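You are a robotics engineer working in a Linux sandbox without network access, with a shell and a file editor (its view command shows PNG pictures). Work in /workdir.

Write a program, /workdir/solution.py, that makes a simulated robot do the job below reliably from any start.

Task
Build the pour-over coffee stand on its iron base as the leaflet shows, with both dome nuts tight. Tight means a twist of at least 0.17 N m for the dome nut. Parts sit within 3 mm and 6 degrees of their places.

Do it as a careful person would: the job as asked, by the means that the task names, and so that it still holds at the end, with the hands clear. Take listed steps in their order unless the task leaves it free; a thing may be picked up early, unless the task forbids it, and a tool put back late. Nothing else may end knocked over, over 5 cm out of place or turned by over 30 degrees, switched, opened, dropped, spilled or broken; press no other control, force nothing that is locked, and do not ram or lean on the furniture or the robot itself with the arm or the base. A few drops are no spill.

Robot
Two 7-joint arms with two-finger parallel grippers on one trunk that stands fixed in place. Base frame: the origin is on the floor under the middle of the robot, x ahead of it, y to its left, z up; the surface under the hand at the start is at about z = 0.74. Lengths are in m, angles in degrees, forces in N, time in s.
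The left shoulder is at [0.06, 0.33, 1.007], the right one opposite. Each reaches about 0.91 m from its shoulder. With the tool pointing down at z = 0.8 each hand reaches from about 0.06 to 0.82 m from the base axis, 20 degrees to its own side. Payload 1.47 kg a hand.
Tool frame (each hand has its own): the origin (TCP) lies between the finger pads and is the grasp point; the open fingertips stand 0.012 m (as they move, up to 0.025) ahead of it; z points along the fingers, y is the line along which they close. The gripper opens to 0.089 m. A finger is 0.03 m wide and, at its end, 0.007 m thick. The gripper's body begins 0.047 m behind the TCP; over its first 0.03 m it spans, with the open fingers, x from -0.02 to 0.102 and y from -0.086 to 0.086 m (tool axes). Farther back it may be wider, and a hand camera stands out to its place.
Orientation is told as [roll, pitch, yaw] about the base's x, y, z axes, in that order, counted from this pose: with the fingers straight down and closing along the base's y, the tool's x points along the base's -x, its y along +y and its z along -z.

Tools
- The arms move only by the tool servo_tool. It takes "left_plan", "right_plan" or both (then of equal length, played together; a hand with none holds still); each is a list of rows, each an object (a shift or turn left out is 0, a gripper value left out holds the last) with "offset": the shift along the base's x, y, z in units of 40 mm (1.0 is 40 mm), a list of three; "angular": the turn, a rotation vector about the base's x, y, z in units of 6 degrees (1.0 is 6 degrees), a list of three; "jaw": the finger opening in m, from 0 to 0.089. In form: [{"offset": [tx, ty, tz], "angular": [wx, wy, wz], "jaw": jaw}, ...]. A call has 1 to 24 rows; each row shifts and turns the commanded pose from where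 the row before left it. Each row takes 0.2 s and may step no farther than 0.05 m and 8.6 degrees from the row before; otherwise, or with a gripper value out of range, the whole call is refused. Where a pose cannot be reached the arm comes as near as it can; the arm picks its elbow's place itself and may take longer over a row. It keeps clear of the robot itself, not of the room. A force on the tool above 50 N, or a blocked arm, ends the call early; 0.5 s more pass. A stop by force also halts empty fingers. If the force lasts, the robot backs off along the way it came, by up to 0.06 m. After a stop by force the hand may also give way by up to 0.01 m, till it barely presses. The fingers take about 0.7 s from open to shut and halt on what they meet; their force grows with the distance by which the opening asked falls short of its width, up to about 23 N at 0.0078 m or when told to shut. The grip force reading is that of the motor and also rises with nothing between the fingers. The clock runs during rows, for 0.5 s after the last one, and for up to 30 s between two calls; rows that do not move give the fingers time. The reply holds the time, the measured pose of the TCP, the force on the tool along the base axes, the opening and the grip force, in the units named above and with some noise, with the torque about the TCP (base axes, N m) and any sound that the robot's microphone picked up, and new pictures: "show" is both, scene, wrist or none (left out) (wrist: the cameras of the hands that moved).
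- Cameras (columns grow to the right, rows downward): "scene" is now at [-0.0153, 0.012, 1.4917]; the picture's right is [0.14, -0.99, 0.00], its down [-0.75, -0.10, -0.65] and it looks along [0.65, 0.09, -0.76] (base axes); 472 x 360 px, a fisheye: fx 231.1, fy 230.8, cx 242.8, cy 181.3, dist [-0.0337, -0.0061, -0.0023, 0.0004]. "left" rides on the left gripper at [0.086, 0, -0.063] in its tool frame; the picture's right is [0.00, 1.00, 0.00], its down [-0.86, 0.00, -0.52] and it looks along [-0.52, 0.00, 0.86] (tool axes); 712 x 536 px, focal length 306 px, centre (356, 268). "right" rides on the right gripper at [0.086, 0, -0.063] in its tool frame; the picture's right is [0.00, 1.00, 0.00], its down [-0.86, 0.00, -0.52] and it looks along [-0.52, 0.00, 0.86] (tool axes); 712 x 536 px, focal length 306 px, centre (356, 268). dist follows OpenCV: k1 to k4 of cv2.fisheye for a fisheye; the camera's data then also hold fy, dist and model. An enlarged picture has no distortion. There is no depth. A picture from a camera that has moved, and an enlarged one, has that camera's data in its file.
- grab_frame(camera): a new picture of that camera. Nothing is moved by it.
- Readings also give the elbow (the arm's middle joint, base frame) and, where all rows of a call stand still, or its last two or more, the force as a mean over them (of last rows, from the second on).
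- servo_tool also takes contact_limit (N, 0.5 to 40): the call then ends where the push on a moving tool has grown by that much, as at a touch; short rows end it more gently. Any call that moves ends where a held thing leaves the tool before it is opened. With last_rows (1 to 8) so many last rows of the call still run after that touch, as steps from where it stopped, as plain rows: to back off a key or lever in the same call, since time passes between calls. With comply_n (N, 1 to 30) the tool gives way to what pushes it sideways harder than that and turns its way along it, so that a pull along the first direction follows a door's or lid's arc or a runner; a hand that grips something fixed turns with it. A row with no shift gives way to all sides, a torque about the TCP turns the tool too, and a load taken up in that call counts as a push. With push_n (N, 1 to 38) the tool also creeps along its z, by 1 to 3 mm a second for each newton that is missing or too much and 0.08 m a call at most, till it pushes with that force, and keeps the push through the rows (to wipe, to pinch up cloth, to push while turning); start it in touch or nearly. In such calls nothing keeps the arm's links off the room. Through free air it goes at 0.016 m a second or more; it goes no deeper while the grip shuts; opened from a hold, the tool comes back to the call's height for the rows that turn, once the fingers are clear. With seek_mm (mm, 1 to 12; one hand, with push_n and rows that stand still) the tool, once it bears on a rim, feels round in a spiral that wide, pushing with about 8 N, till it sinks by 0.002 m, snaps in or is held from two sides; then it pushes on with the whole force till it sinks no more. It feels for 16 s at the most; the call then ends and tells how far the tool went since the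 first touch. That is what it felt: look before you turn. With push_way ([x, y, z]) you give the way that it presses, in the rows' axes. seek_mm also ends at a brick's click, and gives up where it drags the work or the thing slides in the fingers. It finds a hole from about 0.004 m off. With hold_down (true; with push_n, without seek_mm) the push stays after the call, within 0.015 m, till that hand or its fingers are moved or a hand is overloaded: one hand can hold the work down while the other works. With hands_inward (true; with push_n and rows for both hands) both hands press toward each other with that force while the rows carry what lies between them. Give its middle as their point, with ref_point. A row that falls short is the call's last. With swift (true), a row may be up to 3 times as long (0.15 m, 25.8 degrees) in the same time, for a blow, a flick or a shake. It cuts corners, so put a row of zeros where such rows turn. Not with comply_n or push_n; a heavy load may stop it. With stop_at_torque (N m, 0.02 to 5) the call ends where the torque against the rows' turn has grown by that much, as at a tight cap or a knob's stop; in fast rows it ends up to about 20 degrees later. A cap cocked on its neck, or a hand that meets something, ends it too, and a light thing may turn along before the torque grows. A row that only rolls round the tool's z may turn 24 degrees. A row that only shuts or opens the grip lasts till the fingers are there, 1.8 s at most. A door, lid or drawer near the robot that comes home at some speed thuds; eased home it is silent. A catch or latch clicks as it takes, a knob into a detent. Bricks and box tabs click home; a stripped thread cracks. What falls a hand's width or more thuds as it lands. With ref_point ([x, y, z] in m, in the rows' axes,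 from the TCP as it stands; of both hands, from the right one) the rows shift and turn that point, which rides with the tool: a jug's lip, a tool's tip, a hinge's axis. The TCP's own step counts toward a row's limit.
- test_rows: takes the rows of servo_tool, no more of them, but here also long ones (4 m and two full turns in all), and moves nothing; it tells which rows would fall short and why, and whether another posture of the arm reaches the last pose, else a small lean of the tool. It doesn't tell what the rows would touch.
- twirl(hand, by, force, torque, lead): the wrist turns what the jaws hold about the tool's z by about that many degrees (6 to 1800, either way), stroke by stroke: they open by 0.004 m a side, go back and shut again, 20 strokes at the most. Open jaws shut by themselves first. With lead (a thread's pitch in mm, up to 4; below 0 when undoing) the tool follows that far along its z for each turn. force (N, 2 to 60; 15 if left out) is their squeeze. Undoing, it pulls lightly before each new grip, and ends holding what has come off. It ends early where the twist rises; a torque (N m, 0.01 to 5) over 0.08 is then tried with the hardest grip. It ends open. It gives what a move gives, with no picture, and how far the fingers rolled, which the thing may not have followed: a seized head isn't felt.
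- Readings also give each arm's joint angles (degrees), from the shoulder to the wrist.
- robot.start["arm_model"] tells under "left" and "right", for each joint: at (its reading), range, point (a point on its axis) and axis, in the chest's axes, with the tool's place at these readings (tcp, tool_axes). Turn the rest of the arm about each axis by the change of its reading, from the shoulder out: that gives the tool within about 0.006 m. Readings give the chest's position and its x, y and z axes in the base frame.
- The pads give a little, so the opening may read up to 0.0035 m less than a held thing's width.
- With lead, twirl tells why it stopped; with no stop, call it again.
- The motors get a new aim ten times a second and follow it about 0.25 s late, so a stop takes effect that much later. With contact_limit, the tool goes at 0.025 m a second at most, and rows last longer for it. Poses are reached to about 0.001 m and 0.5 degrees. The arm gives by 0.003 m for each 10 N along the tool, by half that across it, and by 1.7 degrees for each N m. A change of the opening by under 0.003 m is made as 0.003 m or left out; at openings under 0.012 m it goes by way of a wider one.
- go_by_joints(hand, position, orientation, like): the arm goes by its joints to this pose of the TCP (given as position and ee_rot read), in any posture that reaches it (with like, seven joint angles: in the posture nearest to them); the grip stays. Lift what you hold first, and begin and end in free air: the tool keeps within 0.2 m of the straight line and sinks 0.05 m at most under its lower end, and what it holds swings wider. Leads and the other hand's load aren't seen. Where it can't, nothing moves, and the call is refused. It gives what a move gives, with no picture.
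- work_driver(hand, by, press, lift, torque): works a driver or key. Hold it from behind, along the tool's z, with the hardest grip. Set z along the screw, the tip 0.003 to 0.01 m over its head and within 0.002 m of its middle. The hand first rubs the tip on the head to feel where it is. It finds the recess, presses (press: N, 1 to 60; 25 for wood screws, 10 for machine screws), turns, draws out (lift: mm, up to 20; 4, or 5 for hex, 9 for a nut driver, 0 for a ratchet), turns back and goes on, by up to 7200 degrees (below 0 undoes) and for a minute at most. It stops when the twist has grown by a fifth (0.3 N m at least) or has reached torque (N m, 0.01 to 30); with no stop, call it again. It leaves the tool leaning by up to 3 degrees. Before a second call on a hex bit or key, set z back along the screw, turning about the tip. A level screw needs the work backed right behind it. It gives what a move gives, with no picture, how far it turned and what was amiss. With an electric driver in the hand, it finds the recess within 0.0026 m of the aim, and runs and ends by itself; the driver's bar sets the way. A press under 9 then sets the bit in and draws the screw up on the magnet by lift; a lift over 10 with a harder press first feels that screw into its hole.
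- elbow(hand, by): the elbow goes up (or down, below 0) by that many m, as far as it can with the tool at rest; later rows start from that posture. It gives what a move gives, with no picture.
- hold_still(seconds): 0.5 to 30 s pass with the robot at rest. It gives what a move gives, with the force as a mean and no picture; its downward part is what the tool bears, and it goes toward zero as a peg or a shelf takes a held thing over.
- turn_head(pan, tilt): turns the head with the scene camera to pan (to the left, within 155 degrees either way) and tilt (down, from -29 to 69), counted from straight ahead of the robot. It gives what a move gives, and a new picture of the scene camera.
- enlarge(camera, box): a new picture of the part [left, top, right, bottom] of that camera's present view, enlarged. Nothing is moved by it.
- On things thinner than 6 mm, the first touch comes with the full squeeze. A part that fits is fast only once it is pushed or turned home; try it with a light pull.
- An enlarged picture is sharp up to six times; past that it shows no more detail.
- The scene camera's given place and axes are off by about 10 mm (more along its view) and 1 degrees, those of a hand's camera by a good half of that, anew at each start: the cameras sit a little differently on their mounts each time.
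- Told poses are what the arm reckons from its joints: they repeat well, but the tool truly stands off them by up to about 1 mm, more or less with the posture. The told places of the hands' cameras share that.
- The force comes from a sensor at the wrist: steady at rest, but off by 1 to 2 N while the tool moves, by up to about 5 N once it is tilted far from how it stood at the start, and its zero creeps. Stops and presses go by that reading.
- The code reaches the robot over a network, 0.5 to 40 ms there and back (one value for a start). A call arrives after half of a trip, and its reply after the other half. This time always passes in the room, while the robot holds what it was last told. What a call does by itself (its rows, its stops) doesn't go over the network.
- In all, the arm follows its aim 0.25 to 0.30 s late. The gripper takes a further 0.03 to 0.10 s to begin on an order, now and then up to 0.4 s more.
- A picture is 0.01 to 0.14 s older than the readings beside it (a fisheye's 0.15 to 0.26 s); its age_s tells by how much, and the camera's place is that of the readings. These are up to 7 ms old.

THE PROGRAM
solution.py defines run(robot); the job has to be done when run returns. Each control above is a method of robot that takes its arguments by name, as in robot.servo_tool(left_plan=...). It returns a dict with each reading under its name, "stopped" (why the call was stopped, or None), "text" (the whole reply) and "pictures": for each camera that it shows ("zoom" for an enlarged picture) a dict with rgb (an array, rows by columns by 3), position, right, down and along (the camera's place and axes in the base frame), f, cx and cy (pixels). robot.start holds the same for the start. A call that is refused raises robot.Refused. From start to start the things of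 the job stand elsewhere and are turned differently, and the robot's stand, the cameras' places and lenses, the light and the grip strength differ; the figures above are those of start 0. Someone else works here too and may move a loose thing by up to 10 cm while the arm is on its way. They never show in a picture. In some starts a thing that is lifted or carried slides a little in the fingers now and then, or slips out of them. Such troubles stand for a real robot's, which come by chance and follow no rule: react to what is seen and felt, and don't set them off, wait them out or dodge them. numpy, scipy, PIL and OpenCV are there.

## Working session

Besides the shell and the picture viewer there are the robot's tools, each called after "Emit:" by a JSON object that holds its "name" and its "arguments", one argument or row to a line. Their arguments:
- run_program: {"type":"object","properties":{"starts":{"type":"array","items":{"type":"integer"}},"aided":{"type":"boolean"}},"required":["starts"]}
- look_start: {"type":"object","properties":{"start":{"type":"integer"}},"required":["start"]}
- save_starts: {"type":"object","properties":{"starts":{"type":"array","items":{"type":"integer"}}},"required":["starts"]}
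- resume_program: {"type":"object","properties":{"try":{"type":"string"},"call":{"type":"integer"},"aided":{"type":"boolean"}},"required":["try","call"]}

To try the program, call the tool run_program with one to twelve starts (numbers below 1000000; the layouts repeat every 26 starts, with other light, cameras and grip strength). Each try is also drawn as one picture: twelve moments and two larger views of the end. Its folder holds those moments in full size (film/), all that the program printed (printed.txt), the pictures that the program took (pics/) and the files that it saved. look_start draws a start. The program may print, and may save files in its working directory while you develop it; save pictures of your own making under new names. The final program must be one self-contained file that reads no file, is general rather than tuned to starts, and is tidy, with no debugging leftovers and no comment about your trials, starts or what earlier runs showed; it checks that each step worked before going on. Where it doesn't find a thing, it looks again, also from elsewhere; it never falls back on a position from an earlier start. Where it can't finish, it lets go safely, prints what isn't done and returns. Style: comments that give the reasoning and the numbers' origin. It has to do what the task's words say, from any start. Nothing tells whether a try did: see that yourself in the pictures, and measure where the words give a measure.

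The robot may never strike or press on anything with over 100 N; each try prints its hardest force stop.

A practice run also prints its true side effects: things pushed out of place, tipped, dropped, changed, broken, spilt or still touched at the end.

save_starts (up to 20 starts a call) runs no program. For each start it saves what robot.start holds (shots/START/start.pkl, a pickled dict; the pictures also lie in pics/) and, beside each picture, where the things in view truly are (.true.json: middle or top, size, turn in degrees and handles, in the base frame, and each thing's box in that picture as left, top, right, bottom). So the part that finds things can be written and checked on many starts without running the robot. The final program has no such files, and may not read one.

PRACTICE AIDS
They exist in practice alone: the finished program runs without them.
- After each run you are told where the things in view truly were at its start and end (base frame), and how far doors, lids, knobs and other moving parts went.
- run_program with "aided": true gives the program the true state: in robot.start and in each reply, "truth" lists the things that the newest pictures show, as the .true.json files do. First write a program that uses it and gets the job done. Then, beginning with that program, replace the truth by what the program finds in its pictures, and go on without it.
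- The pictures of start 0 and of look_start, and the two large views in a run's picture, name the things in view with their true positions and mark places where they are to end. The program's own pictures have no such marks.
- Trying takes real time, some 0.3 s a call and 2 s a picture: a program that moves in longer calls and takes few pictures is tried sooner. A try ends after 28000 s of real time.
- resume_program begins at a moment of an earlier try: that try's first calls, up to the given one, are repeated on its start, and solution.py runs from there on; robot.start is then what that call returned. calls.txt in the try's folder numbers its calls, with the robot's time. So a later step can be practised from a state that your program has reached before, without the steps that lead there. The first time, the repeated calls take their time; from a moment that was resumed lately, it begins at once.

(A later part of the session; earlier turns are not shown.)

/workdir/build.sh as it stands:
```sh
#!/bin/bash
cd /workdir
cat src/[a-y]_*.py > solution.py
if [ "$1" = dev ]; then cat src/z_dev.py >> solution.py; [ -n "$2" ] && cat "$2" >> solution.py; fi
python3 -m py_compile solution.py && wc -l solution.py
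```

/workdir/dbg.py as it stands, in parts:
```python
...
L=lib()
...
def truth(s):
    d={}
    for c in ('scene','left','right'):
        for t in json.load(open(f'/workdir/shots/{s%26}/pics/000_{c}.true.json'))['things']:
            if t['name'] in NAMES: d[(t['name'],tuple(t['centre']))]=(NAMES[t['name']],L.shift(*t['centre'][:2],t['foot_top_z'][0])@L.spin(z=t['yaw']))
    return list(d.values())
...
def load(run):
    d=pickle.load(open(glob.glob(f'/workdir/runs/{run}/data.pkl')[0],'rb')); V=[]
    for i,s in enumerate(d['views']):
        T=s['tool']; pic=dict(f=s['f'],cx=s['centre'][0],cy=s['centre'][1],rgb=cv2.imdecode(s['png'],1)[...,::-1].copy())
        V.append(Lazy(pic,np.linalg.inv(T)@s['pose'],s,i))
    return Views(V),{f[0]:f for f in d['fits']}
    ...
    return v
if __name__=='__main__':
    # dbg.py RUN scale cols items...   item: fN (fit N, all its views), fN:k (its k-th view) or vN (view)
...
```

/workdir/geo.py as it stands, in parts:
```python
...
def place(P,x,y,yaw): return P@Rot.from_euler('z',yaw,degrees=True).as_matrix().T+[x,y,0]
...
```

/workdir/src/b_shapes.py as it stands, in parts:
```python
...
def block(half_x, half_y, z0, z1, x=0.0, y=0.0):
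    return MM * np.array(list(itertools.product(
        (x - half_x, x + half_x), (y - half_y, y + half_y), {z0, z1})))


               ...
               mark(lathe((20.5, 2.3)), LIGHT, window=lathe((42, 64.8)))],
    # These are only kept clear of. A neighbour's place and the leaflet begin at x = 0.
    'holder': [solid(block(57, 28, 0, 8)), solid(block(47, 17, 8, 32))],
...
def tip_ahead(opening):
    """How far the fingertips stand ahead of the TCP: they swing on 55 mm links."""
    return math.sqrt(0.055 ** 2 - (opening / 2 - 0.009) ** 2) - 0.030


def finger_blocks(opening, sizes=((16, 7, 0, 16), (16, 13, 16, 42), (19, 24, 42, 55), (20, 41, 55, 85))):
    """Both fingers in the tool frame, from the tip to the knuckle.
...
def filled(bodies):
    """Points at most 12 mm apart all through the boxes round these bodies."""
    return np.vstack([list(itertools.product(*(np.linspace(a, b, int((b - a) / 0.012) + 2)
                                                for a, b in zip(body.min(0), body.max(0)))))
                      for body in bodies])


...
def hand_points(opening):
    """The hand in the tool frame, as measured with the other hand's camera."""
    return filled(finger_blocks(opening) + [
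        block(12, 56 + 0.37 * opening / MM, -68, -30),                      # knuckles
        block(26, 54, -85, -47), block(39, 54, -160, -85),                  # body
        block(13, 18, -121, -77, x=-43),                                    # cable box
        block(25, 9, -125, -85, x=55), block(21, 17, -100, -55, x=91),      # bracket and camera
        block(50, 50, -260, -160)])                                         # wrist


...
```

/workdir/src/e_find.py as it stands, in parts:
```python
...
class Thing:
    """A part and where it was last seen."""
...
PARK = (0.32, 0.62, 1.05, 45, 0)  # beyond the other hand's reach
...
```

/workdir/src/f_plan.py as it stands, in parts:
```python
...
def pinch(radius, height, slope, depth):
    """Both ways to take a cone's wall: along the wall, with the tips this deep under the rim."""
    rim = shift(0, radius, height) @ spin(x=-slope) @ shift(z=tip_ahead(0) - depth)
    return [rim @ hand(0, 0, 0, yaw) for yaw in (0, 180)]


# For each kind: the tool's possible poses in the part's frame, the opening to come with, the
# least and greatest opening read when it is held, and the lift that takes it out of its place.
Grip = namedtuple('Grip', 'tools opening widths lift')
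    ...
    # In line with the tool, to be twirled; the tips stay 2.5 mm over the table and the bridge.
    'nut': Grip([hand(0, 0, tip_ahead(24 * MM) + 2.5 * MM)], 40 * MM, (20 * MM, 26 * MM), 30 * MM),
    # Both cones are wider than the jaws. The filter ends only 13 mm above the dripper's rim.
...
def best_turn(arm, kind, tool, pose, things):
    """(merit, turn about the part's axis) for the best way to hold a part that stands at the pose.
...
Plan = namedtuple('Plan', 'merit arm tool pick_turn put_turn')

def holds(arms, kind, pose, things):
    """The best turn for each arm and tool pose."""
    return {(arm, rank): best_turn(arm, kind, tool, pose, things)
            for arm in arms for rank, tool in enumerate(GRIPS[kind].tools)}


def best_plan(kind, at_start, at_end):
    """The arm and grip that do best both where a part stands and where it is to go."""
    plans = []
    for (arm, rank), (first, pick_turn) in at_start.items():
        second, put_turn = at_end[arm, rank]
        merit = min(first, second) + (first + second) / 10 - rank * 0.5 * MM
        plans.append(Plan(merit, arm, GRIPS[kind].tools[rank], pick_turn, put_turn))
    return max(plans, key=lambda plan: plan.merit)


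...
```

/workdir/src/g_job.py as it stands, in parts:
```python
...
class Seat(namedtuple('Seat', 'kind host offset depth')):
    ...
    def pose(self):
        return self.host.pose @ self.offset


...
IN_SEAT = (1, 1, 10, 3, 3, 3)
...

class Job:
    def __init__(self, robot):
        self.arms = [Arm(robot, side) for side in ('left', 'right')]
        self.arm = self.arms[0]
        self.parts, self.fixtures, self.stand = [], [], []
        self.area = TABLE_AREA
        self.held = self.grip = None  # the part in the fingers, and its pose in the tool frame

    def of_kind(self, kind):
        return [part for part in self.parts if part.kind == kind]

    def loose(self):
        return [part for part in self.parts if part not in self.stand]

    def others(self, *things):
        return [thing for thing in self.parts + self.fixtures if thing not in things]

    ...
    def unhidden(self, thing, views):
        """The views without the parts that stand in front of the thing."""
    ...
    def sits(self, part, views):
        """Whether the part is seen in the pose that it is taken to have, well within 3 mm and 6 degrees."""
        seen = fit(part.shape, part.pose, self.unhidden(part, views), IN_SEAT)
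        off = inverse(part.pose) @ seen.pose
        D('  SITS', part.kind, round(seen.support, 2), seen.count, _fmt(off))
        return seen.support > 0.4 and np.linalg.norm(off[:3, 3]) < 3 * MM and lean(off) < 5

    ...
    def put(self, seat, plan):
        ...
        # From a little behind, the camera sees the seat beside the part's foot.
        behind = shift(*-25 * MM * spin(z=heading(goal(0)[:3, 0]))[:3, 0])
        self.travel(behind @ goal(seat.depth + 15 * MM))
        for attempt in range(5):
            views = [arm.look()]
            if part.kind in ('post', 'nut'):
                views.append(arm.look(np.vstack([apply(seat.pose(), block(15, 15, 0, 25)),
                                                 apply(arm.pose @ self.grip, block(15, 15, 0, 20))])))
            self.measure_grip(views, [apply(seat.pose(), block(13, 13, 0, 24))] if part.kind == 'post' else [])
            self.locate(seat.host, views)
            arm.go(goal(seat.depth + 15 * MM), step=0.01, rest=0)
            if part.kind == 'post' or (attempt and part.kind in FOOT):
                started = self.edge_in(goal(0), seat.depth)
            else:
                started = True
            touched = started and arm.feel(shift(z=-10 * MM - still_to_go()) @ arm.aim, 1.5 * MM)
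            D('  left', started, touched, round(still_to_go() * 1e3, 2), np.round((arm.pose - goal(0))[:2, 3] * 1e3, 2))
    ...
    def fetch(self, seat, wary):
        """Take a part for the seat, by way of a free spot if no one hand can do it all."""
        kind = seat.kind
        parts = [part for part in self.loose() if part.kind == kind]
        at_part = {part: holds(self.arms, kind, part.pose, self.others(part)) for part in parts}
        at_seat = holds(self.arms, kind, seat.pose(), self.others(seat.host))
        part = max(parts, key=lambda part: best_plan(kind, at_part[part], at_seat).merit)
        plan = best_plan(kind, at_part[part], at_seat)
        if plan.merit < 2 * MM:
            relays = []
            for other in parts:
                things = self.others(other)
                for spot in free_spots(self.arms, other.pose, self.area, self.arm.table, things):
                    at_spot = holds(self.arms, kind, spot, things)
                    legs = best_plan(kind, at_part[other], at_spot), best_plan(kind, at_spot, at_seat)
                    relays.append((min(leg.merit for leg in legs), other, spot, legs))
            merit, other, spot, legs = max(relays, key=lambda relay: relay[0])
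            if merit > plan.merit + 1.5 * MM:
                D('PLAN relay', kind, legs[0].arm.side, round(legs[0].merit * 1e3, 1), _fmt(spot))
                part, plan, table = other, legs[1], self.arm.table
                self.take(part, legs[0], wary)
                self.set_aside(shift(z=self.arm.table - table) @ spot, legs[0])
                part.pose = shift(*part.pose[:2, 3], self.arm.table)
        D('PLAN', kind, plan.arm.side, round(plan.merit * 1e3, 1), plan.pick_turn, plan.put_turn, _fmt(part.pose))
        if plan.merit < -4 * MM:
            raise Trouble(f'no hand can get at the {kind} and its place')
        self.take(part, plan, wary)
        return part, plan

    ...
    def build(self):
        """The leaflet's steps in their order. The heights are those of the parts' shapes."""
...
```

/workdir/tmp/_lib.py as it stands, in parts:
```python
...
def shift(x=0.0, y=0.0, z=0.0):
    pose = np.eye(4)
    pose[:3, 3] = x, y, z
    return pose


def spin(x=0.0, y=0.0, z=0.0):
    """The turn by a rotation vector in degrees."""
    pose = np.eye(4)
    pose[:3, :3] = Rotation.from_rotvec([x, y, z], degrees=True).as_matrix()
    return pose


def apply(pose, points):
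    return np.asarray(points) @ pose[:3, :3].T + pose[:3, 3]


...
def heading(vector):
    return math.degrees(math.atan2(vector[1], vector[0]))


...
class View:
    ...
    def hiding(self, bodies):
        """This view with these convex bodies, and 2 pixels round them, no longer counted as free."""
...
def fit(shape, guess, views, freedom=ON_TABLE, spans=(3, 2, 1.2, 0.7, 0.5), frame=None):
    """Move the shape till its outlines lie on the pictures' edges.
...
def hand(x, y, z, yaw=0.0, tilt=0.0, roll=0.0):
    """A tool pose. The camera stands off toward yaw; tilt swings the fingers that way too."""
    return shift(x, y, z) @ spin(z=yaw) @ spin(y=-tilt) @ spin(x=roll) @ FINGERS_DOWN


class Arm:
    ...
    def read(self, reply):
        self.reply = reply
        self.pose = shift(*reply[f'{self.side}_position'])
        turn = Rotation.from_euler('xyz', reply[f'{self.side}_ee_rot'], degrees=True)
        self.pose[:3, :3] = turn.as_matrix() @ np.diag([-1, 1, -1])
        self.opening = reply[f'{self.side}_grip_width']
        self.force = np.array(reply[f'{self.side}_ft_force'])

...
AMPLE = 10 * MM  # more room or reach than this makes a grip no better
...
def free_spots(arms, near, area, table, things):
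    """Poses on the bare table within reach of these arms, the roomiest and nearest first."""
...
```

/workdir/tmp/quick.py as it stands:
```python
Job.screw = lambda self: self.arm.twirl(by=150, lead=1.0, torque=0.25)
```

```bash
cd /workdir && python3 - <<'E'
def sub(f,a,b):
    s=open(f).read(); assert s.count(a)==1,(f,a,s.count(a)); open(f,'w').write(s.replace(a,b))
sub('src/b_shapes.py','''    return filled(finger_blocks(opening) + [
        block(12, 56 + 0.37 * opening / MM, -68, -30),                      # knuckles''','''    tip = tip_ahead(opening) / MM
    return filled(finger_blocks(opening) + [
        block(11, 55 + 0.37 * opening / MM, tip - 90, tip - 55),            # knuckles''')
sub('src/f_plan.py','''    'nut': Grip([hand(0, 0, tip_ahead(24 * MM) + 2.5 * MM)], 40 * MM, (20 * MM, 26 * MM), 30 * MM),''','''    'nut': Grip([hand(0, 0, tip_ahead(24 * MM) + 2.5 * MM)], 40 * MM, (20 * MM, 26 * MM), 30 * MM),''')
E
cat > tmp/t9.py <<'E'
# offline planner test on the true layouts
import sys,pickle,time; sys.path.insert(0,'.')
from dbg import *
MM=1e-3
class R:
    def __init__(s,n): s.start=pickle.load(open(f'shots/{n}/start.pkl','rb'))
L.D=lambda *a:out.append(' '.join(map(str,a)))
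L._fmt=lambda T:'(%.0f %.0f)'%tuple(T[:2,3]*1e3)
def mk(n):
    job=L.Job(R(n)); tr=truth(n); order=list(L.KINDS)
    job.parts=[L.Thing(k,T) for k,T in sorted(tr,key=lambda t:order.index(t[0]))]; base=job.parts[0]; job.stand=[base]
    a,b=[p.pose[:3,3] for p in job.of_kind('post')]; table=.74
    sh=[t for c in('scene','left','right') for t in json.load(open(f'shots/{n}/pics/000_{c}.true.json'))['things'] if t['name']=='mill crank']
    dy=sh[0]['centre'][1]+0.391 if sh else 0
    job.area=(0.26,0.83,-0.245+dy,0.40+dy); _,back,low,high=job.area
    job.fixtures=[L.Thing('holder',L.shift(*(a+b)[:2]/2,table)@L.spin(z=L.heading(a-b))),L.Thing('rest',L.shift(z=-.014)@job.of_kind('bridge')[0].pose),L.Thing('leaflet',L.shift(back,0,table)),L.Thing('neighbour',L.shift(.6,low,table)@L.spin(z=-90)),L.Thing('neighbour',L.shift(.6,high,table)@L.spin(z=90))]
    def take(part,plan,wary): job.arm=plan.arm; job.p=part
    def set_aside(spot,plan): job.p.pose=spot
    def fit_part(seat):
        try: part,plan=job.fetch(seat,False)
        except L.Trouble as t: out.append('TROUBLE %s'%t); part=[p for p in job.loose() if p.kind==seat.kind][0]
        part.pose=seat.pose(); job.stand.append(part)
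        if seat.kind=='filter': raise StopIteration
        return part
    job.take,job.set_aside,job.fit_part=take,set_aside,fit_part
    return job
if __name__=='__main__':
  for n in map(int,sys.argv[1:]):
    out=[]; t=time.time(); job=mk(n)
    try: job.build()
    except StopIteration: pass
    print(n,'%.0fs'%(time.time()-t),' | '.join(' '.join(o.split()[1:5 if 'relay' in o else 4]).replace('left','L').replace('right','R') for o in out))
E
python3 tmp/t9.py 0 1 2 3 4 5 6 7 8 9 10 11 12; grep -h "^STEP" -m1 runs/012_start0/log.txt; python3 -c "
import pickle
for s in (0,1,2,5): print(s,pickle.load(open(f'runs/012_start{s}/data.pkl','rb'))['states'][0]['area'])"; nproc
```

```text
0 23s post L 5.1 | post L 12.4 | beaker L 11.8 | bridge L 11.7 | relay nut L 12.4 | nut R 12.3 | nut L 0.2 | dripper R 12.4 | filter R 12.1
1 7s post L 11.7 | post L 12.6 | beaker L 11.8 | bridge L 11.7 | nut R 12.6 | nut L 12.7 | dripper L 12.8 | filter R 12.1
2 16s post R 5.0 | post L 12.6 | beaker L 11.8 | bridge L 11.7 | relay nut L 12.3 | nut R 12.3 | nut L 12.6 | dripper L 12.7 | filter R 12.2
3 7s post L 5.2 | post L 12.7 | beaker L 11.7 | bridge L 11.4 | nut R 12.5 | nut L 12.2 | dripper R 12.7 | filter R 12.3
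4 7s post L 11.8 | post L 12.8 | beaker L 11.8 | bridge L 12.1 | nut L 12.5 | nut L 12.7 | dripper L 13.0 | filter R 11.7
5 10s post L 5.1 | post L 12.6 | beaker R 11.7 | bridge L 1.4 | nut R 12.8 | nut L 12.3 | dripper R 12.8 | filter R 12.6
6 8s post L 6.0 | post R 12.5 | beaker L 11.8 | bridge L 11.4 | nut R 12.3 | nut L 12.0 | dripper R 12.6 | filter R 12.2
7 9s post R 5.0 | post L 12.6 | beaker L 11.8 | bridge L -8.1 | no hand can | nut R 12.4 | nut L 12.7 | dripper R 12.5 | filter R 12.5
8 7s post L 5.2 | post L 12.8 | beaker L 11.8 | bridge L 11.9 | nut R 12.6 | nut L 12.8 | dripper L 12.8 | filter R 12.2
9 7s post L 5.3 | post L 13.1 | beaker L 11.7 | bridge L 11.9 | nut L 12.4 | nut L 6.3 | dripper L 12.9 | filter R 12.0
10 16s post L 8.3 | post L 12.9 | beaker L 11.8 | bridge L 11.7 | relay nut L 13.1 | nut R 12.5 | nut L 10.4 | dripper L 12.7 | filter R 12.0
11 10s post R 7.6 | post L 12.5 | beaker L 11.4 | bridge R 11.9 | nut R 12.8 | nut L 12.3 | dripper R 12.8 | filter R 12.2
12 7s post L 5.2 | post L 12.7 | beaker L 11.7 | bridge R 11.1 | nut R 8.8 | nut L 12.5 | dripper L 12.6 | filter R 12.2
STEP 1 post call 45 real 106
0 [0.26, 0.8330000000000005, -0.2249999999999998, 0.3330000000000007]
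1 [0.26, 0.8330000000000005, -0.22799999999999981, 0.3330000000000007]
2 [0.26, 0.8330000000000005, -0.22799999999999981, 0.3330000000000007]
5 [0.26, 0.8240000000000005, -0.3269999999999999, 0.2340000000000006]
2
```

```bash
cd /workdir && python3 - <<'E'
def sub(f,a,b):
    s=open(f).read(); assert s.count(a)==1,(f,a,s.count(a)); open(f,'w').write(s.replace(a,b))
s=open('src/f_plan.py').read()
a=s.index('# For each kind: the tool'); b=s.index('AMPLE =')
s=s[:a]+'''def tips_at(height, width, yaw=0, tilt=0):
    """The tool pose that has the fingertips at this height (mm) when they shut on this width."""
    return hand(0, 0, height * MM, yaw, tilt) @ shift(z=-tip_ahead(width * MM))


# For each kind: the tool's possible poses in the part's frame, further ones that serve only to
# move it to a free spot, the opening to come with, the least and greatest opening read when it
# is held, and the lift that takes it out of its place.
Grip = namedtuple('Grip', 'tools makeshifts opening widths lift')
GRIPS = {
    # Tilted by 35 degrees, the camera looks straight down past the post into the socket.
    'post': Grip([hand(0, 0, 100 * MM, tilt=35)], [], 40 * MM, (12 * MM, 18 * MM), 40 * MM),
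    # The tilt keeps the knuckles behind the posts, between which the beaker goes.
    'beaker': Grip([hand(0, 0, 75 * MM, tilt=tilt) for tilt in (35, 45, 15)], [],
                   82 * MM, (55 * MM, 63 * MM), 30 * MM),
    # Across the ring, with the tips 4 mm under it.
    'bridge': Grip([tips_at(-4, 70, yaw, tilt) for yaw in (0, 20, -20) for tilt in (0, 12)], [],
                   84 * MM, (65 * MM, 72 * MM), 30 * MM),
    # In line with the tool, to be twirled; the tips stay 2.5 mm over the table and the bridge.
    'nut': Grip([tips_at(2.5, 24)], [tips_at(6, 24, tilt=tilt) for tilt in (-15, 15)],
                40 * MM, (20 * MM, 26 * MM), 30 * MM),
    # Both cones are wider than the jaws. The filter ends only 13 mm above the dripper's rim.
    'dripper': Grip(pinch(43 * MM, 66 * MM, 20, 22 * MM), [], 28 * MM, (1.5 * MM, 9 * MM), 30 * MM),
    'filter': Grip(pinch(44.5 * MM, 64.8 * MM, 21, 9 * MM), [], 24 * MM, (1 * MM, 9 * MM), 30 * MM),
}
'''+s[b:]
open('src/f_plan.py','w').write(s)
sub('src/f_plan.py','''def holds(arms, kind, pose, things):
    """The best turn for each arm and tool pose."""
    return {(arm, rank): best_turn(arm, kind, tool, pose, things)
            for arm in arms for rank, tool in enumerate(GRIPS[kind].tools)}
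''','''def holds(arms, kind, pose, things, seat=False):
    """For each arm and tool pose: the tool pose, with its merit and best turn at this pose."""
    tools = GRIPS[kind].tools + ([] if seat else GRIPS[kind].makeshifts)
    return {(arm, rank): (tool, *best_turn(arm, kind, tool, pose, things))
            for arm in arms for rank, tool in enumerate(tools)}
''')
sub('src/f_plan.py','''    for (arm, rank), (first, pick_turn) in at_start.items():
        second, put_turn = at_end[arm, rank]
        merit = min(first, second) + (first + second) / 10 - rank * 0.5 * MM
        plans.append(Plan(merit, arm, GRIPS[kind].tools[rank], pick_turn, put_turn))''','''    for (arm, rank), (tool, second, put_turn) in at_end.items():
        _, first, pick_turn = at_start[arm, rank]
        merit = min(first, second) + (first + second) / 10 - rank * 0.5 * MM
        plans.append(Plan(merit, arm, tool, pick_turn, put_turn))''')
sub('src/f_plan.py','def best_plan(kind, at_start, at_end):','def best_plan(at_start, at_end):')
s=open('src/g_job.py').read().replace('best_plan(kind, ','best_plan(').replace('self.others(seat.host))','self.others(seat.host), seat=True)')
open('src/g_job.py','w').write(s)
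E
sed -i 's/job.area=(0.26,0.83,-0.245+dy,0.40+dy)/job.area=(0.26,0.83,-0.226+dy,0.333+dy)/' tmp/t9.py; python3 tmp/t9.py 0 2 5 7 9
```

```text
0 52s post L 5.1 | post L 12.4 | beaker L 11.8 | bridge L 11.7 | relay nut L 12.4 | nut R 12.3 | relay nut L 11.4 | nut L 12.7 | dripper R 12.4 | filter R 12.1
2 37s post R 5.0 | post L 12.6 | beaker L 11.8 | bridge L 11.7 | relay nut L 13.1 | nut R 12.3 | nut L 12.3 | dripper L 12.7 | filter R 12.2
5 12s post L 5.1 | post L 12.6 | beaker R 11.7 | bridge R 8.9 | nut R 12.8 | nut L 12.3 | dripper R 12.8 | filter R 12.6
7 12s post R 5.0 | post L 12.6 | beaker L 11.8 | bridge L 8.2 | nut R 12.4 | nut L 12.7 | dripper R 12.5 | filter R 12.5
9 10s post L 5.3 | post L 13.1 | beaker L 11.7 | bridge L 11.9 | nut L 12.4 | nut L 6.3 | dripper L 12.9 | filter R 12.0
```

```bash
cd /workdir && python3 - <<'E'
def sub(f,a,b):
    s=open(f).read(); assert s.count(a)==1,(f,a,s.count(a)); open(f,'w').write(s.replace(a,b))
sub('src/g_job.py','''        seen = fit(part.shape, part.pose, self.unhidden(part, views), IN_SEAT)
''','''        views = [view.hiding(socket(part.kind, part.pose)) for view in self.unhidden(part, views)]
        seen = fit(part.shape, part.pose, views, IN_SEAT)
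''')
sub('src/g_job.py','''[apply(seat.pose(), block(13, 13, 0, 24))] if part.kind == 'post' else [])''','''socket(part.kind, seat.pose()))''')
sub('src/g_job.py','''class Job:
''','''def socket(kind, pose):
    """For a post in its seat, the socket round it, whose edges are easily taken for the post's."""
    return [apply(pose, block(13, 13, 0, 24))] if kind == 'post' else []


class Job:
''')
sub('src/g_job.py','''            relays = []
            for other in parts:
                things = self.others(other)
                for spot in free_spots(self.arms, other.pose, self.area, self.arm.table, things):
                    at_spot = holds(self.arms, kind, spot, things)
                    legs = best_plan(at_part[other], at_spot), best_plan(at_spot, at_seat)
                    relays.append((min(leg.merit for leg in legs), other, spot, legs))
''','''            relays = []
            for other in parts:
                things = self.others(other)
                for spot in free_spots(self.arms, other.pose, self.area, self.arm.table, things):
                    at_spot = holds(self.arms, kind, spot, things)
                    legs = best_plan(at_part[other], at_spot), best_plan(at_spot, at_seat)
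                    relays.append((min(leg.merit for leg in legs), other, spot, legs))
                    if relays[-1][0] > AMPLE:
                        break
''')
E
./build.sh dev tmp/quick.py
```

```text
1403 solution.py
```

Emit:
{"name": "run_program", "arguments": {
  "starts": [0,2,3,4,6,7,8,9,10,11,12,27],
  "aided": true
}}

```text
start 0: the program ran to its end; ended at 595 s after 336 calls; force stops 0; side effects: none; picture: runs/014_start0/film.png
truly, at the start (base frame, m): iron stand base middle [0.67, 0.043, 0.759], turned -90.0 degrees; walnut post middle [0.772, 0.073, 0.814], turned -86.0 degrees; walnut post middle [0.776, 0.013, 0.814], turned -86.0 degrees; glass beaker middle [0.444, 0.188, 0.786], turned -141.0 degrees; brass bridge middle [0.554, 0.095, 0.758], turned -89.0 degrees; teal dripper middle [0.614, -0.131, 0.773], turned 18.0 degrees; mesh filter middle [0.739, -0.156, 0.772], turned -85.0 degrees; dome nut middle [0.717, 0.225, 0.75], turned 173.0 degrees; dome nut middle [0.694, 0.175, 0.75], turned -122.0 degrees; crank grip middle [0.565, -0.288, 0.758], turned -90.0 degrees; bridge rest middle [0.554, 0.095, 0.747], turned -89.0 degrees; crank nut middle [0.645, -0.278, 0.749], turned -90.0 degrees; red tape gun middle [0.569, 0.454, 0.769], turned 10.0 degrees; mill crank middle [0.565, -0.391, 0.751], turned -90.0 degrees; crank spacer middle [0.645, -0.335, 0.744], turned -90.0 degrees; spoked bearing ring middle [0.725, -0.298, 0.75], turned -90.0 degrees
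truly, at the end (base frame, m): iron stand base middle [0.67, 0.043, 0.759], turned -90.0 degrees; walnut post middle [0.669, 0.119, 0.82], turned -91.0 degrees; walnut post middle [0.67, -0.033, 0.82], turned -91.0 degrees; glass beaker middle [0.67, 0.043, 0.8], turned 174.0 degrees; brass bridge middle [0.67, 0.043, 0.87], turned -90.0 degrees; teal dripper middle [0.67, 0.043, 0.895], turned 50.0 degrees; mesh filter middle [0.67, 0.044, 0.91], turned -102.0 degrees; dome nut middle [0.67, -0.033, 0.89], turned -48.0 degrees; dome nut middle [0.669, 0.119, 0.89], turned -15.0 degrees; brown carton back bottom flap middle [0.436, 0.67, 0.751], turned to 0.0 degrees (shut 90.0, open 0.0); brown carton back wall middle [0.525, 0.67, 0.751], turned to 178.0 degrees (shut 90.0, open 0.0); brown carton front bottom flap middle [0.436, 0.81, 0.742], turned to 0.0 degrees (shut 90.0, open 0.0); ring burr middle [0.56, -0.628, 0.75], turned -90.0 degrees; brown carton left bottom flap middle [0.44, 0.84, 0.748], turned to 0.0 degrees (shut 90.0, open 0.0); grounds drawer middle [0.597, -0.725, 0.762], turned -90.0 degrees; brown carton back top flap middle [0.614, 0.67, 0.751], turned to 0.0 degrees (shut 90.0, open 0.0)
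truly, parts that move: brown carton back bottom flap turns from 90 (shut) to 0 (open) degrees: 0 at the start, 0 to 0 on the way, 0 at the end; brown carton right bottom flap turns from 90 (shut) to 0 (open) degrees: -0 at the start, -0 to -0 on the way, -0 at the end; brown carton back wall turns from 90 (shut) to 0 (open) degrees: 178 at the start, 178 to 178 on the way, 178 at the end; brown carton right wall turns from 90 (shut) to 0 (open) degrees: 2 at the start, 2 to 2 on the way, 2 at the end; brown carton front bottom flap turns from 90 (shut) to 0 (open) degrees: 0 at the start, 0 to 0 on the way, 0 at the end; brown carton left bottom flap turns from 90 (shut) to 0 (open) degrees: 0 at the start, 0 to 0 on the way, 0 at the end; brown carton back top flap turns from 90 (shut) to 0 (open) degrees: 0 at the start, 0 to 0 on the way, 0 at the end; brown carton left wall turns from 90 (shut) to 0 (open) degrees: 2 at the start, 2 to 2 on the way, 2 at the end

start 2: the simulator could not run this start; take another

start 3: the program ran to its end; ended at 527 s after 304 calls; force stops 0; side effects: none; picture: runs/014_start3/film.png
truly, at the start (base frame, m): iron stand base middle [0.665, 0.0, 0.759], turned -90.0 degrees; walnut post middle [0.776, 0.13, 0.814], turned -89.0 degrees; walnut post middle [0.777, 0.07, 0.814], turned -89.0 degrees; glass beaker middle [0.578, 0.195, 0.786], turned 95.0 degrees; brass bridge middle [0.515, -0.002, 0.758], turned -57.0 degrees; teal dripper middle [0.45, -0.16, 0.773], turned 178.0 degrees; mesh filter middle [0.688, -0.184, 0.772], turned -16.0 degrees; dome nut middle [0.456, 0.178, 0.75], turned 22.0 degrees; dome nut middle [0.692, 0.15, 0.75], turned 24.0 degrees; bridge rest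 middle [0.515, -0.002, 0.747], turned -57.0 degrees; crank grip middle [0.565, -0.288, 0.758], turned -90.0 degrees; crank nut middle [0.645, -0.278, 0.749], turned -90.0 degrees; mill crank middle [0.565, -0.391, 0.751], turned -90.0 degrees; crank spacer middle [0.645, -0.335, 0.744], turned -90.0 degrees; red tape gun middle [0.569, 0.454, 0.769], turned 10.0 degrees; grind setting ring middle [0.645, -0.4, 0.75], turned -90.0 degrees
truly, at the end (base frame, m): iron stand base middle [0.665, 0.0, 0.759], turned -90.0 degrees; walnut post middle [0.665, 0.076, 0.82], turned -92.0 degrees; walnut post middle [0.665, -0.076, 0.82], turned -91.0 degrees; glass beaker middle [0.665, 0.0, 0.8], turned 53.0 degrees; brass bridge middle [0.665, 0.0, 0.87], turned -90.0 degrees; teal dripper middle [0.665, 0.0, 0.895], turned -138.0 degrees; mesh filter middle [0.665, 0.002, 0.91], turned -31.0 degrees; dome nut middle [0.665, -0.076, 0.89], turned -153.0 degrees; dome nut middle [0.665, 0.076, 0.89], turned -72.0 degrees; brown carton back bottom flap middle [0.436, 0.67, 0.751], turned to 0.0 degrees (shut 90.0, open 0.0); brown carton back wall middle [0.525, 0.67, 0.751], turned to 178.0 degrees (shut 90.0, open 0.0); brown carton front bottom flap middle [0.436, 0.81, 0.742], turned to 0.0 degrees (shut 90.0, open 0.0); ring burr middle [0.56, -0.628, 0.75], turned -90.0 degrees; brown carton left bottom flap middle [0.44, 0.84, 0.748], turned to 0.0 degrees (shut 90.0, open 0.0); grounds drawer middle [0.597, -0.725, 0.762], turned -90.0 degrees; brown carton back top flap middle [0.614, 0.67, 0.751], turned to 0.0 degrees (shut 90.0, open 0.0)
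truly, parts that move: brown carton back bottom flap turns from 90 (shut) to 0 (open) degrees: 0 at the start, 0 to 0 on the way, 0 at the end; brown carton right bottom flap turns from 90 (shut) to 0 (open) degrees: -0 at the start, -0 to -0 on the way, -0 at the end; brown carton back wall turns from 90 (shut) to 0 (open) degrees: 178 at the start, 178 to 178 on the way, 178 at the end; brown carton right wall turns from 90 (shut) to 0 (open) degrees: 2 at the start, 2 to 2 on the way, 2 at the end; brown carton front bottom flap turns from 90 (shut) to 0 (open) degrees: 0 at the start, 0 to 0 on the way, 0 at the end; brown carton left bottom flap turns from 90 (shut) to 0 (open) degrees: 0 at the start, 0 to 0 on the way, 0 at the end; brown carton back top flap turns from 90 (shut) to 0 (open) degrees: 0 at the start, 0 to 0 on the way, 0 at the end

start 4: the simulator could not run this start; take another

start 6: the simulator could not run this start; take another

start 7: the program ran to its end; ended at 473 s after 282 calls; force stops 0; side effects: none; picture: runs/014_start7/film.png
truly, at the start (base frame, m): iron stand base middle [0.663, 0.022, 0.759], turned -86.0 degrees; walnut post middle [0.763, 0.017, 0.814], turned -90.0 degrees; walnut post middle [0.763, -0.043, 0.814], turned -90.0 degrees; glass beaker middle [0.491, 0.196, 0.786], turned -43.0 degrees; brass bridge middle [0.553, 0.031, 0.758], turned -89.0 degrees; teal dripper middle [0.609, -0.163, 0.773], turned -144.0 degrees; mesh filter middle [0.751, -0.197, 0.772], turned -102.0 degrees; dome nut middle [0.449, 0.073, 0.75], turned -108.0 degrees; dome nut middle [0.393, 0.169, 0.75], turned -114.0 degrees; crank grip middle [0.565, -0.288, 0.758], turned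 -90.0 degrees; bridge rest middle [0.553, 0.031, 0.747], turned -89.0 degrees; crank nut middle [0.645, -0.278, 0.749], turned -90.0 degrees; mill crank middle [0.565, -0.391, 0.751], turned -90.0 degrees; crank spacer middle [0.645, -0.335, 0.744], turned -90.0 degrees; red tape gun middle [0.569, 0.454, 0.769], turned 10.0 degrees; grind setting ring middle [0.645, -0.4, 0.75], turned -90.0 degrees
truly, at the end (base frame, m): iron stand base middle [0.663, 0.022, 0.759], turned -86.0 degrees; walnut post middle [0.668, -0.053, 0.82], turned -87.0 degrees; walnut post middle [0.658, 0.098, 0.82], turned -88.0 degrees; glass beaker middle [0.663, 0.021, 0.8], turned -89.0 degrees; brass bridge middle [0.663, 0.022, 0.87], turned -86.0 degrees; teal dripper middle [0.663, 0.022, 0.895], turned -124.0 degrees; mesh filter middle [0.664, 0.024, 0.91], turned -82.0 degrees; dome nut middle [0.668, -0.053, 0.89], turned 85.0 degrees; dome nut middle [0.658, 0.098, 0.89], turned 104.0 degrees; brown carton back bottom flap middle [0.436, 0.67, 0.751], turned to 0.0 degrees (shut 90.0, open 0.0); brown carton back wall middle [0.525, 0.67, 0.751], turned to 178.0 degrees (shut 90.0, open 0.0); brown carton front bottom flap middle [0.436, 0.81, 0.742], turned to 0.0 degrees (shut 90.0, open 0.0); ring burr middle [0.56, -0.628, 0.75], turned -90.0 degrees; brown carton left bottom flap middle [0.44, 0.84, 0.748], turned to 0.0 degrees (shut 90.0, open 0.0); grounds drawer middle [0.597, -0.725, 0.762], turned -90.0 degrees; brown carton back top flap middle [0.614, 0.67, 0.751], turned to 0.0 degrees (shut 90.0, open 0.0)
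truly, parts that move: brown carton back bottom flap turns from 90 (shut) to 0 (open) degrees: 0 at the start, 0 to 0 on the way, 0 at the end; brown carton right bottom flap turns from 90 (shut) to 0 (open) degrees: -0 at the start, -0 to -0 on the way, -0 at the end; brown carton back wall turns from 90 (shut) to 0 (open) degrees: 178 at the start, 178 to 178 on the way, 178 at the end; brown carton right wall turns from 90 (shut) to 0 (open) degrees: 2 at the start, 2 to 2 on the way, 2 at the end; brown carton front bottom flap turns from 90 (shut) to 0 (open) degrees: 0 at the start, 0 to 0 on the way, 0 at the end; brown carton left bottom flap turns from 90 (shut) to 0 (open) degrees: 0 at the start, 0 to 0 on the way, 0 at the end; brown carton back top flap turns from 90 (shut) to 0 (open) degrees: 0 at the start, 0 to 0 on the way, 0 at the end

start 8: the simulator could not run this start; take another

start 9: the program ran to its end; ended at 488 s after 299 calls; force stops 0; side effects: none; picture: runs/014_start9/film.png
truly, at the start (base frame, m): iron stand base middle [0.667, 0.114, 0.759], turned -94.0 degrees; walnut post middle [0.774, 0.221, 0.814], turned -91.0 degrees; walnut post middle [0.773, 0.161, 0.814], turned -91.0 degrees; glass beaker middle [0.7, 0.351, 0.786], turned -79.0 degrees; brass bridge middle [0.515, 0.138, 0.758], turned -94.0 degrees; teal dripper middle [0.493, -0.055, 0.773], turned 125.0 degrees; mesh filter middle [0.714, -0.085, 0.772], turned -112.0 degrees; dome nut middle [0.633, 0.253, 0.75], turned -55.0 degrees; dome nut middle [0.419, 0.17, 0.75], turned -53.0 degrees; crank grip middle [0.565, -0.188, 0.758], turned -90.0 degrees; crank nut middle [0.645, -0.178, 0.749], turned -90.0 degrees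; mill crank middle [0.565, -0.291, 0.751], turned -90.0 degrees; crank spacer middle [0.645, -0.235, 0.744], turned -90.0 degrees; bridge rest middle [0.515, 0.138, 0.747], turned -94.0 degrees; grind setting ring middle [0.645, -0.3, 0.75], turned -90.0 degrees; spoked bearing ring middle [0.725, -0.198, 0.75], turned -90.0 degrees
truly, at the end (base frame, m): iron stand base middle [0.667, 0.114, 0.759], turned -94.0 degrees; walnut post middle [0.672, 0.189, 0.82], turned -95.0 degrees; walnut post middle [0.662, 0.038, 0.82], turned -95.0 degrees; glass beaker middle [0.667, 0.114, 0.8], turned -145.0 degrees; brass bridge middle [0.667, 0.114, 0.87], turned -94.0 degrees; teal dripper middle [0.667, 0.114, 0.895], turned 165.0 degrees; mesh filter middle [0.667, 0.114, 0.91], turned -117.0 degrees; dome nut middle [0.672, 0.189, 0.89], turned 136.0 degrees; dome nut middle [0.662, 0.038, 0.89], turned 168.0 degrees; brown carton back bottom flap middle [0.436, 0.77, 0.751], turned to 0.0 degrees (shut 90.0, open 0.0); brown carton back wall middle [0.525, 0.77, 0.751], turned to 178.0 degrees (shut 90.0, open 0.0); ring burr middle [0.56, -0.528, 0.75], turned -90.0 degrees; red tape gun middle [0.569, 0.554, 0.769], turned 10.0 degrees; grounds drawer middle [0.597, -0.625, 0.762], turned -90.0 degrees; brown carton front bottom flap middle [0.436, 0.91, 0.742], turned to 0.0 degrees (shut 90.0, open 0.0); brown carton back top flap middle [0.614, 0.77, 0.751], turned to 0.0 degrees (shut 90.0, open 0.0)
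truly, parts that move: brown carton back bottom flap turns from 90 (shut) to 0 (open) degrees: 0 at the start, 0 to 0 on the way, 0 at the end; brown carton back wall turns from 90 (shut) to 0 (open) degrees: 178 at the start, 178 to 178 on the way, 178 at the end; brown carton front bottom flap turns from 90 (shut) to 0 (open) degrees: 0 at the start, 0 to 0 on the way, 0 at the end; brown carton back top flap turns from 90 (shut) to 0 (open) degrees: 0 at the start, 0 to 0 on the way, 0 at the end; brown carton right top flap turns from 90 (shut) to 0 (open) degrees: -0 at the start, -0 to -0 on the way, -0 at the end
Fitting the nut: the nut is not where it was.

start 10: the program ran to its end; ended at 512 s after 301 calls; force stops 0; side effects: none; picture: runs/014_start10/film.png
truly, at the start (base frame, m): iron stand base middle [0.66, 0.015, 0.759], turned -90.0 degrees; walnut post middle [0.758, 0.128, 0.814], turned -92.0 degrees; walnut post middle [0.756, 0.068, 0.814], turned -92.0 degrees; glass beaker middle [0.727, 0.248, 0.786], turned 79.0 degrees; brass bridge middle [0.519, 0.035, 0.758], turned -84.0 degrees; teal dripper middle [0.524, -0.198, 0.773], turned 175.0 degrees; mesh filter middle [0.749, -0.171, 0.772], turned -87.0 degrees; dome nut middle [0.583, 0.177, 0.75], turned -176.0 degrees; dome nut middle [0.69, 0.167, 0.75], turned 18.0 degrees; crank grip middle [0.565, -0.288, 0.758], turned -90.0 degrees; bridge rest middle [0.519, 0.035, 0.747], turned -84.0 degrees; crank nut middle [0.645, -0.278, 0.749], turned -90.0 degrees; mill crank middle [0.565, -0.391, 0.751], turned -90.0 degrees; crank spacer middle [0.645, -0.335, 0.744], turned -90.0 degrees; grind setting ring middle [0.645, -0.4, 0.75], turned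 -90.0 degrees; spoked bearing ring middle [0.725, -0.298, 0.75], turned -90.0 degrees
truly, at the end (base frame, m): iron stand base middle [0.66, 0.015, 0.759], turned -90.0 degrees; walnut post middle [0.66, -0.061, 0.82], turned -1.0 degrees; walnut post middle [0.66, 0.091, 0.82], turned -91.0 degrees; glass beaker middle [0.661, 0.015, 0.8], turned 41.0 degrees; brass bridge middle [0.66, 0.015, 0.87], turned -90.0 degrees; teal dripper middle [0.66, 0.014, 0.895], turned -171.0 degrees; mesh filter middle [0.662, 0.014, 0.91], turned -60.0 degrees; dome nut middle [0.66, -0.061, 0.89], turned 24.0 degrees; dome nut middle [0.66, 0.091, 0.89], turned -69.0 degrees; brown carton back bottom flap middle [0.436, 0.67, 0.751], turned to 0.0 degrees (shut 90.0, open 0.0); brown carton back wall middle [0.525, 0.67, 0.751], turned to 178.0 degrees (shut 90.0, open 0.0); brown carton front bottom flap middle [0.436, 0.81, 0.742], turned to 0.0 degrees (shut 90.0, open 0.0); ring burr middle [0.56, -0.628, 0.75], turned -90.0 degrees; brown carton left bottom flap middle [0.44, 0.84, 0.748], turned to 0.0 degrees (shut 90.0, open 0.0); grounds drawer middle [0.597, -0.725, 0.762], turned -90.0 degrees; brown carton back top flap middle [0.614, 0.67, 0.751], turned to 0.0 degrees (shut 90.0, open 0.0)
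truly, parts that move: brown carton back bottom flap turns from 90 (shut) to 0 (open) degrees: 0 at the start, 0 to 0 on the way, 0 at the end; brown carton right bottom flap turns from 90 (shut) to 0 (open) degrees: -0 at the start, -0 to -0 on the way, -0 at the end; brown carton back wall turns from 90 (shut) to 0 (open) degrees: 178 at the start, 178 to 178 on the way, 178 at the end; brown carton right wall turns from 90 (shut) to 0 (open) degrees: 2 at the start, 2 to 2 on the way, 2 at the end; brown carton front bottom flap turns from 90 (shut) to 0 (open) degrees: 0 at the start, 0 to 0 on the way, 0 at the end; brown carton left bottom flap turns from 90 (shut) to 0 (open) degrees: 0 at the start, 0 to 0 on the way, 0 at the end; brown carton right top flap turns from 90 (shut) to 0 (open) degrees: -0 at the start, -0 to -0 on the way, -0 at the end; brown carton back top flap turns from 90 (shut) to 0 (open) degrees: 0 at the start, 0 to 0 on the way, 0 at the end

start 11: the simulator could not run this start; take another

start 12: the simulator could not run this start; take another

start 27: the simulator could not run this start; take another
```

```bash
cd /workdir; ls -la runs/014_* | head -60; free -m; df -h /workdir | tail -1; for s in 0 3 7 9 10; do echo "== $s"; grep -h "TROUBLE\|^FOUND\|  left\|  dip\|^real" runs/014_start$s/log.txt | tr '\n' ';' | sed 's/  */ /g'; echo; done
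```

```text
runs/014_start0:
total 22236
drwxr-xr-x  4 agent agent     4096 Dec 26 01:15 .
drwxr-xr-x 38 agent agent     4096 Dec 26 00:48 ..
-rw-r--r--  1 agent agent     7546 Jan  1  1970 calls.txt
-rw-r--r--  1 agent agent 21360774 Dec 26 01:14 data.pkl
drwxr-xr-x  2 agent agent     4096 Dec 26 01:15 film
-rw-r--r--  1 agent agent  1250478 Jan  1  1970 film.png
-rw-r--r--  1 agent agent    49424 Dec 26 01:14 log.txt
drwxr-xr-x  2 agent agent     4096 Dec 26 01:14 pics
-rw-r--r--  1 agent agent        0 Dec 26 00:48 printed.txt
-rw-r--r--  1 agent agent    69451 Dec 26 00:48 solution.py

runs/014_start10:
total 20460
drwxr-xr-x  4 agent agent     4096 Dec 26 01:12 .
drwxr-xr-x 38 agent agent     4096 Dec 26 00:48 ..
-rw-r--r--  1 agent agent     6749 Jan  1  1970 calls.txt
-rw-r--r--  1 agent agent 19415445 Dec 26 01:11 data.pkl
drwxr-xr-x  2 agent agent     4096 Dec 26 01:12 film
-rw-r--r--  1 agent agent  1385987 Jan  1  1970 film.png
-rw-r--r--  1 agent agent    43893 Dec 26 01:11 log.txt
drwxr-xr-x  2 agent agent     4096 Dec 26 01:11 pics
-rw-r--r--  1 agent agent        0 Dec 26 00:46 printed.txt
-rw-r--r--  1 agent agent    69451 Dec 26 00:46 solution.py

runs/014_start11:
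total 124
drwxr-xr-x  4 agent agent  4096 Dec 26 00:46 .
drwxr-xr-x 38 agent agent  4096 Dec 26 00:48 ..
drwxr-xr-x  2 agent agent 12288 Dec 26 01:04 .link
-rw-r--r--  1 agent agent 24659 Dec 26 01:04 log.txt
drwxr-xr-x  2 agent agent  4096 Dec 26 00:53 pics
-rw-r--r--  1 agent agent     0 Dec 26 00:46 printed.txt
-rw-r--r--  1 agent agent 69451 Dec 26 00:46 solution.py

runs/014_start12:
total 120
drwxr-xr-x  4 agent agent  4096 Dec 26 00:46 .
drwxr-xr-x 38 agent agent  4096 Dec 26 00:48 ..
drwxr-xr-x  2 agent agent 12288 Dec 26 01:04 .link
-rw-r--r--  1 agent agent 24209 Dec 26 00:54 log.txt
drwxr-xr-x  2 agent agent  4096 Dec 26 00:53 pics
-rw-r--r--  1 agent agent     0 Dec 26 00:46 printed.txt
-rw-r--r--  1 agent agent 69451 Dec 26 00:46 solution.py

runs/014_start2:
total 116
drwxr-xr-x  4 agent agent  4096 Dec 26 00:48 .
drwxr-xr-x 38 agent agent  4096 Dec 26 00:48 ..
drwxr-xr-x  2 agent agent 12288 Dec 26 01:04 .link
-rw-r--r--  1 agent agent 18093 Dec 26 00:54 log.txt
drwxr-xr-x  2 agent agent  4096 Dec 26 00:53 pics
-rw-r--r--  1 agent agent     0 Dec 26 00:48 printed.txt
-rw-r--r--  1 agent agent 69451 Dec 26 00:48 solution.py

runs/014_start27:
total 120
drwxr-xr-x  4 agent agent  4096 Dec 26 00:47 .
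drwxr-xr-x 38 agent agent  4096 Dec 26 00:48 ..
               total        used        free      shared  buff/cache   available
Mem:            3984         367        3528          13         311        3617
Swap:              0           0           0
/dev/vda        252G  2.7G   79G   4% /
== 0
 dip -1.3; left True True 0.92 [ 0.94 -1.01]; dip -2.3; left True True 23.7 [3.64 1.87]; dip -2.3; left True True -0.15 [ 1.14 -0.16]; left True True 1.23 [0.67 0.01]; left True True 0.42 [ 0.37 -0.39]; left True True 6.68 [0.97 1.06]; left True True 7.54 [0.55 0.6 ]; left True True 1.18 [0.19 1.03]; left True True -0.31 [0.1 0.41];real 1562.1803941726685;
== 3
 dip -2.7; left True True 23.22 [3.37 0.98]; dip -2.1; left True True 24.17 [3.62 3.87]; dip -1.6; left True True 0.8 [1.1 0.69]; dip -5.9; left True True 5.16 [2.14 0.97]; left True True 1.62 [ 0.33 -0.52]; left True True 0.74 [ 0.74 -0.52]; left True True 6.23 [1.19 0.14]; left True True 6.48 [0.82 0.29]; left True True 0.73 [0.54 0.3 ]; left True True -0.24 [-0.29 1.27];real 1486.1290242671967;
== 7
 dip -3.3; left True True 1.14 [1.73 1.38]; dip -1.8; left True True 0.36 [ 0.9 -0.49]; left True True 0.94 [ 0.2 -0.91]; left True True 0.33 [ 0.14 -0.67]; left True True 6.9 [0.85 0.58]; left True True 7.26 [ 1.38 -0.51]; left True True 0.03 [ 0.69 -0.4 ]; left True True 0.53 [0.31 1.47];real 1396.917946100235;
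== 9
 dip -0.7; left True True 1.27 [0.17 0.13]; dip -6.5; left True True 0.04 [ 1.61 -0.06]; left True True 0.93 [0.09 0.35]; left True True 1.31 [-0.06 0.13]; left True True 7.25 [ 1.24 -0.88];TROUBLE the nut is not where it was;FOUND nut (652.0 308.1 739.2) yaw 0.0 lean 0.0 0.94 was (633.0 253.0 740.0) yaw 89.5 lean 0.0; left True True 6.46 [ 0.27 -0.23]; left True True 0.47 [-0.26 -0.28]; left True True 0.41 [-0.33 -0.68];real 1419.0706634521484;
== 10
 dip -1.6; left True True 0.62 [ 1.29 -0.17]; dip -2.1; left True True 0.0 [0.31 0.28]; left True True 1.41 [0.7 0.03]; left True True 0.98 [0.76 0.09]; left True True 6.82 [-0.13 0.43]; left True True 7.26 [ 0.01 -0.45]; left True True 1.27 [-0.07 0.92]; left True True 3.44 [ 0.25 -0.99];real 1480.7228591442108;
```

```bash
cd /workdir && (dmesg 2>/dev/null | grep -i -E "oom|killed" | tail -8); for s in 2 4 6 8 11 12 27; do echo "== $s $(stat -c %y runs/014_start$s/log.txt | cut -c12-19) $(tail -1 runs/014_start$s/log.txt | cut -c1-100)"; grep -h "TROUBLE\|^FOUND\|  left\|  dip\|^real" runs/014_start$s/log.txt | tr '\n' ';' | sed 's/  */ /g'; echo; done; ps aux | head -20; du -sh runs/014_start0/pics
```

```text
== 2 00:54:03 132 t194 L release<fit_part  [658.0, -32.9, 930.3] F [-0.3, 0.3, 0.1] T [-0.03, -0.05, -0.01] jaw 30
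 dip -0.3; left True True 1.92 [-2.34 -1.63]; dip -1.1; left True True 25.18 [3.98 3.13]; dip -0.8; left True True 25.44 [3.86 1.77]; dip -0.9; left True True 1.49 [0.5 0.11];
== 4 00:54:03 150 t219 L take<fetch  [527.3, 71.0, 797.2] F [-0.7, -0.1, -3.1] T [0.02, -0.08, 0.0] jaw 70.0/28 q 
 dip -3.8; left True True -1.48 [ 0.81 -0.53]; dip -1.3; left True True 0.76 [0.88 0.18]; left True True 1.39 [ 0.23 -0.27];
== 6 00:53:51 145 t214 L take<fetch  [521.4, -2.7, 794.3] F [0.0, 0.1, -0.1] T [-0.02, 0.0, 0.0] jaw 84.0/0 q [27,
 dip -1.5; left True True 0.82 [0.93 0.04]; dip 0.2; left True True 2.36 [0.68 0.37]; left True True 0.96 [ 1.25 -0.09];
== 8 00:54:03 151 t219 L travel<put  [513.1, 83.7, 915.4] F [0.1, -0.3, -2.8] T [0.05, 0.03, 0.01] jaw 70.1/28 q [
 dip -1.8; left True True 0.22 [1.03 0.08]; dip -3.1; left True True -0.81 [ 0.82 -0.3 ]; left True True 1.27 [ 0.28 -0.61];
== 11 01:04:06   fit#57 locate/see nut v[45, 46] sup 0.76 n 205 moved [-0.2  0.6  1.2] (473.7 129.1 741.3) yaw 45.1
 dip -1.9; left True True 0.88 [0.86 0.31]; dip -1.3; left True True 0.77 [ 0.99 -0.12]; left True True 0.85 [ 0.55 -0.69]; left True True 1.08 [-0.23 1.23];
== 12 00:54:03 172 t249 R take<fetch  [569.7, 165.1, 801.5] F [0.4, 0.8, 0.3] T [-0.13, 0.05, 0.02] jaw 40.0/0 q [4
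 dip -1.2; left True True 1.31 [0.82 0.55]; dip -2.6; left True True -0.31 [0.22 0.01]; left True True 0.79 [ 0.29 -0.5 ]; left True True 0.76 [ 0.22 -0.19];
== 27 00:54:03 155 t231 L feel<put {'contact_limit': 5} [655.5, 18.2, 879.7] F [-0.3, 0.4, 1.9] T [-0.02, 0.01, -0.
 dip -2.1; left True True 0.13 [ 1.21 -0.28]; dip -1.7; left True True 0.77 [1.25 0.39]; left True True 0.75 [0.92 0.14];
USER       PID %CPU %MEM    VSZ   RSS TTY      STAT START   TIME COMMAND
root         1  0.7  0.3  65620 13432 ?        S<Ll Dec25   1:11 /process_api --firecracker-init --addr 0.0.0.0:2024 --max-ws-buffer-size 32768 --block-local-connections --log-vsock-port 5002 --control-vsock-port 5001 --listen-vsock-port 2024 --tcp-readiness-only --auth-required
root         2  0.0  0.0      0     0 ?        S    Dec25   0:00 [kthreadd]
root         3  0.0  0.0      0     0 ?        S    Dec25   0:00 [pool_workqueue_release]
root         4  0.0  0.0      0     0 ?        I<   Dec25   0:00 [kworker/R-rcu_gp]
root         5  0.0  0.0      0     0 ?        I<   Dec25   0:00 [kworker/R-sync_wq]
root         6  0.0  0.0      0     0 ?        I<   Dec25   0:00 [kworker/R-kvfree_rcu_reclaim]
root         7  0.0  0.0      0     0 ?        I<   Dec25   0:00 [kworker/R-slub_flushwq]
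root         8  0.0  0.0      0     0 ?        I<   Dec25   0:00 [kworker/R-netns]
root        10  0.0  0.0      0     0 ?        I<   Dec25   0:00 [kworker/0:0H-kblockd]
root        13  0.0  0.0      0     0 ?        I<   Dec25   0:00 [kworker/R-mm_percpu_wq]
root        14  0.0  0.0      0     0 ?        S    Dec25   0:00 [ksoftirqd/0]
root        15  0.0  0.0      0     0 ?        I    Dec25   0:05 [rcu_preempt]
root        16  0.0  0.0      0     0 ?        S    Dec25   0:00 [rcu_exp_par_gp_kthread_worker/0]
root        17  0.0  0.0      0     0 ?        S    Dec25   0:00 [rcu_exp_gp_kthread_worker]
root        18  0.0  0.0      0     0 ?        S    Dec25   0:00 [migration/0]
root        19  0.0  0.0      0     0 ?        I<   Dec25   0:00 [kworker/R-vmap_drain]
root        20  0.0  0.0      0     0 ?        I<   Dec25   0:00 [kworker/R-vmap_drain_helpers]
root        21  0.0  0.0      0     0 ?        S    Dec25   0:00 [cpuhp/0]
root        22  0.0  0.0      0     0 ?        S    Dec25   0:00 [cpuhp/1]
48M	runs/014_start0/pics
```

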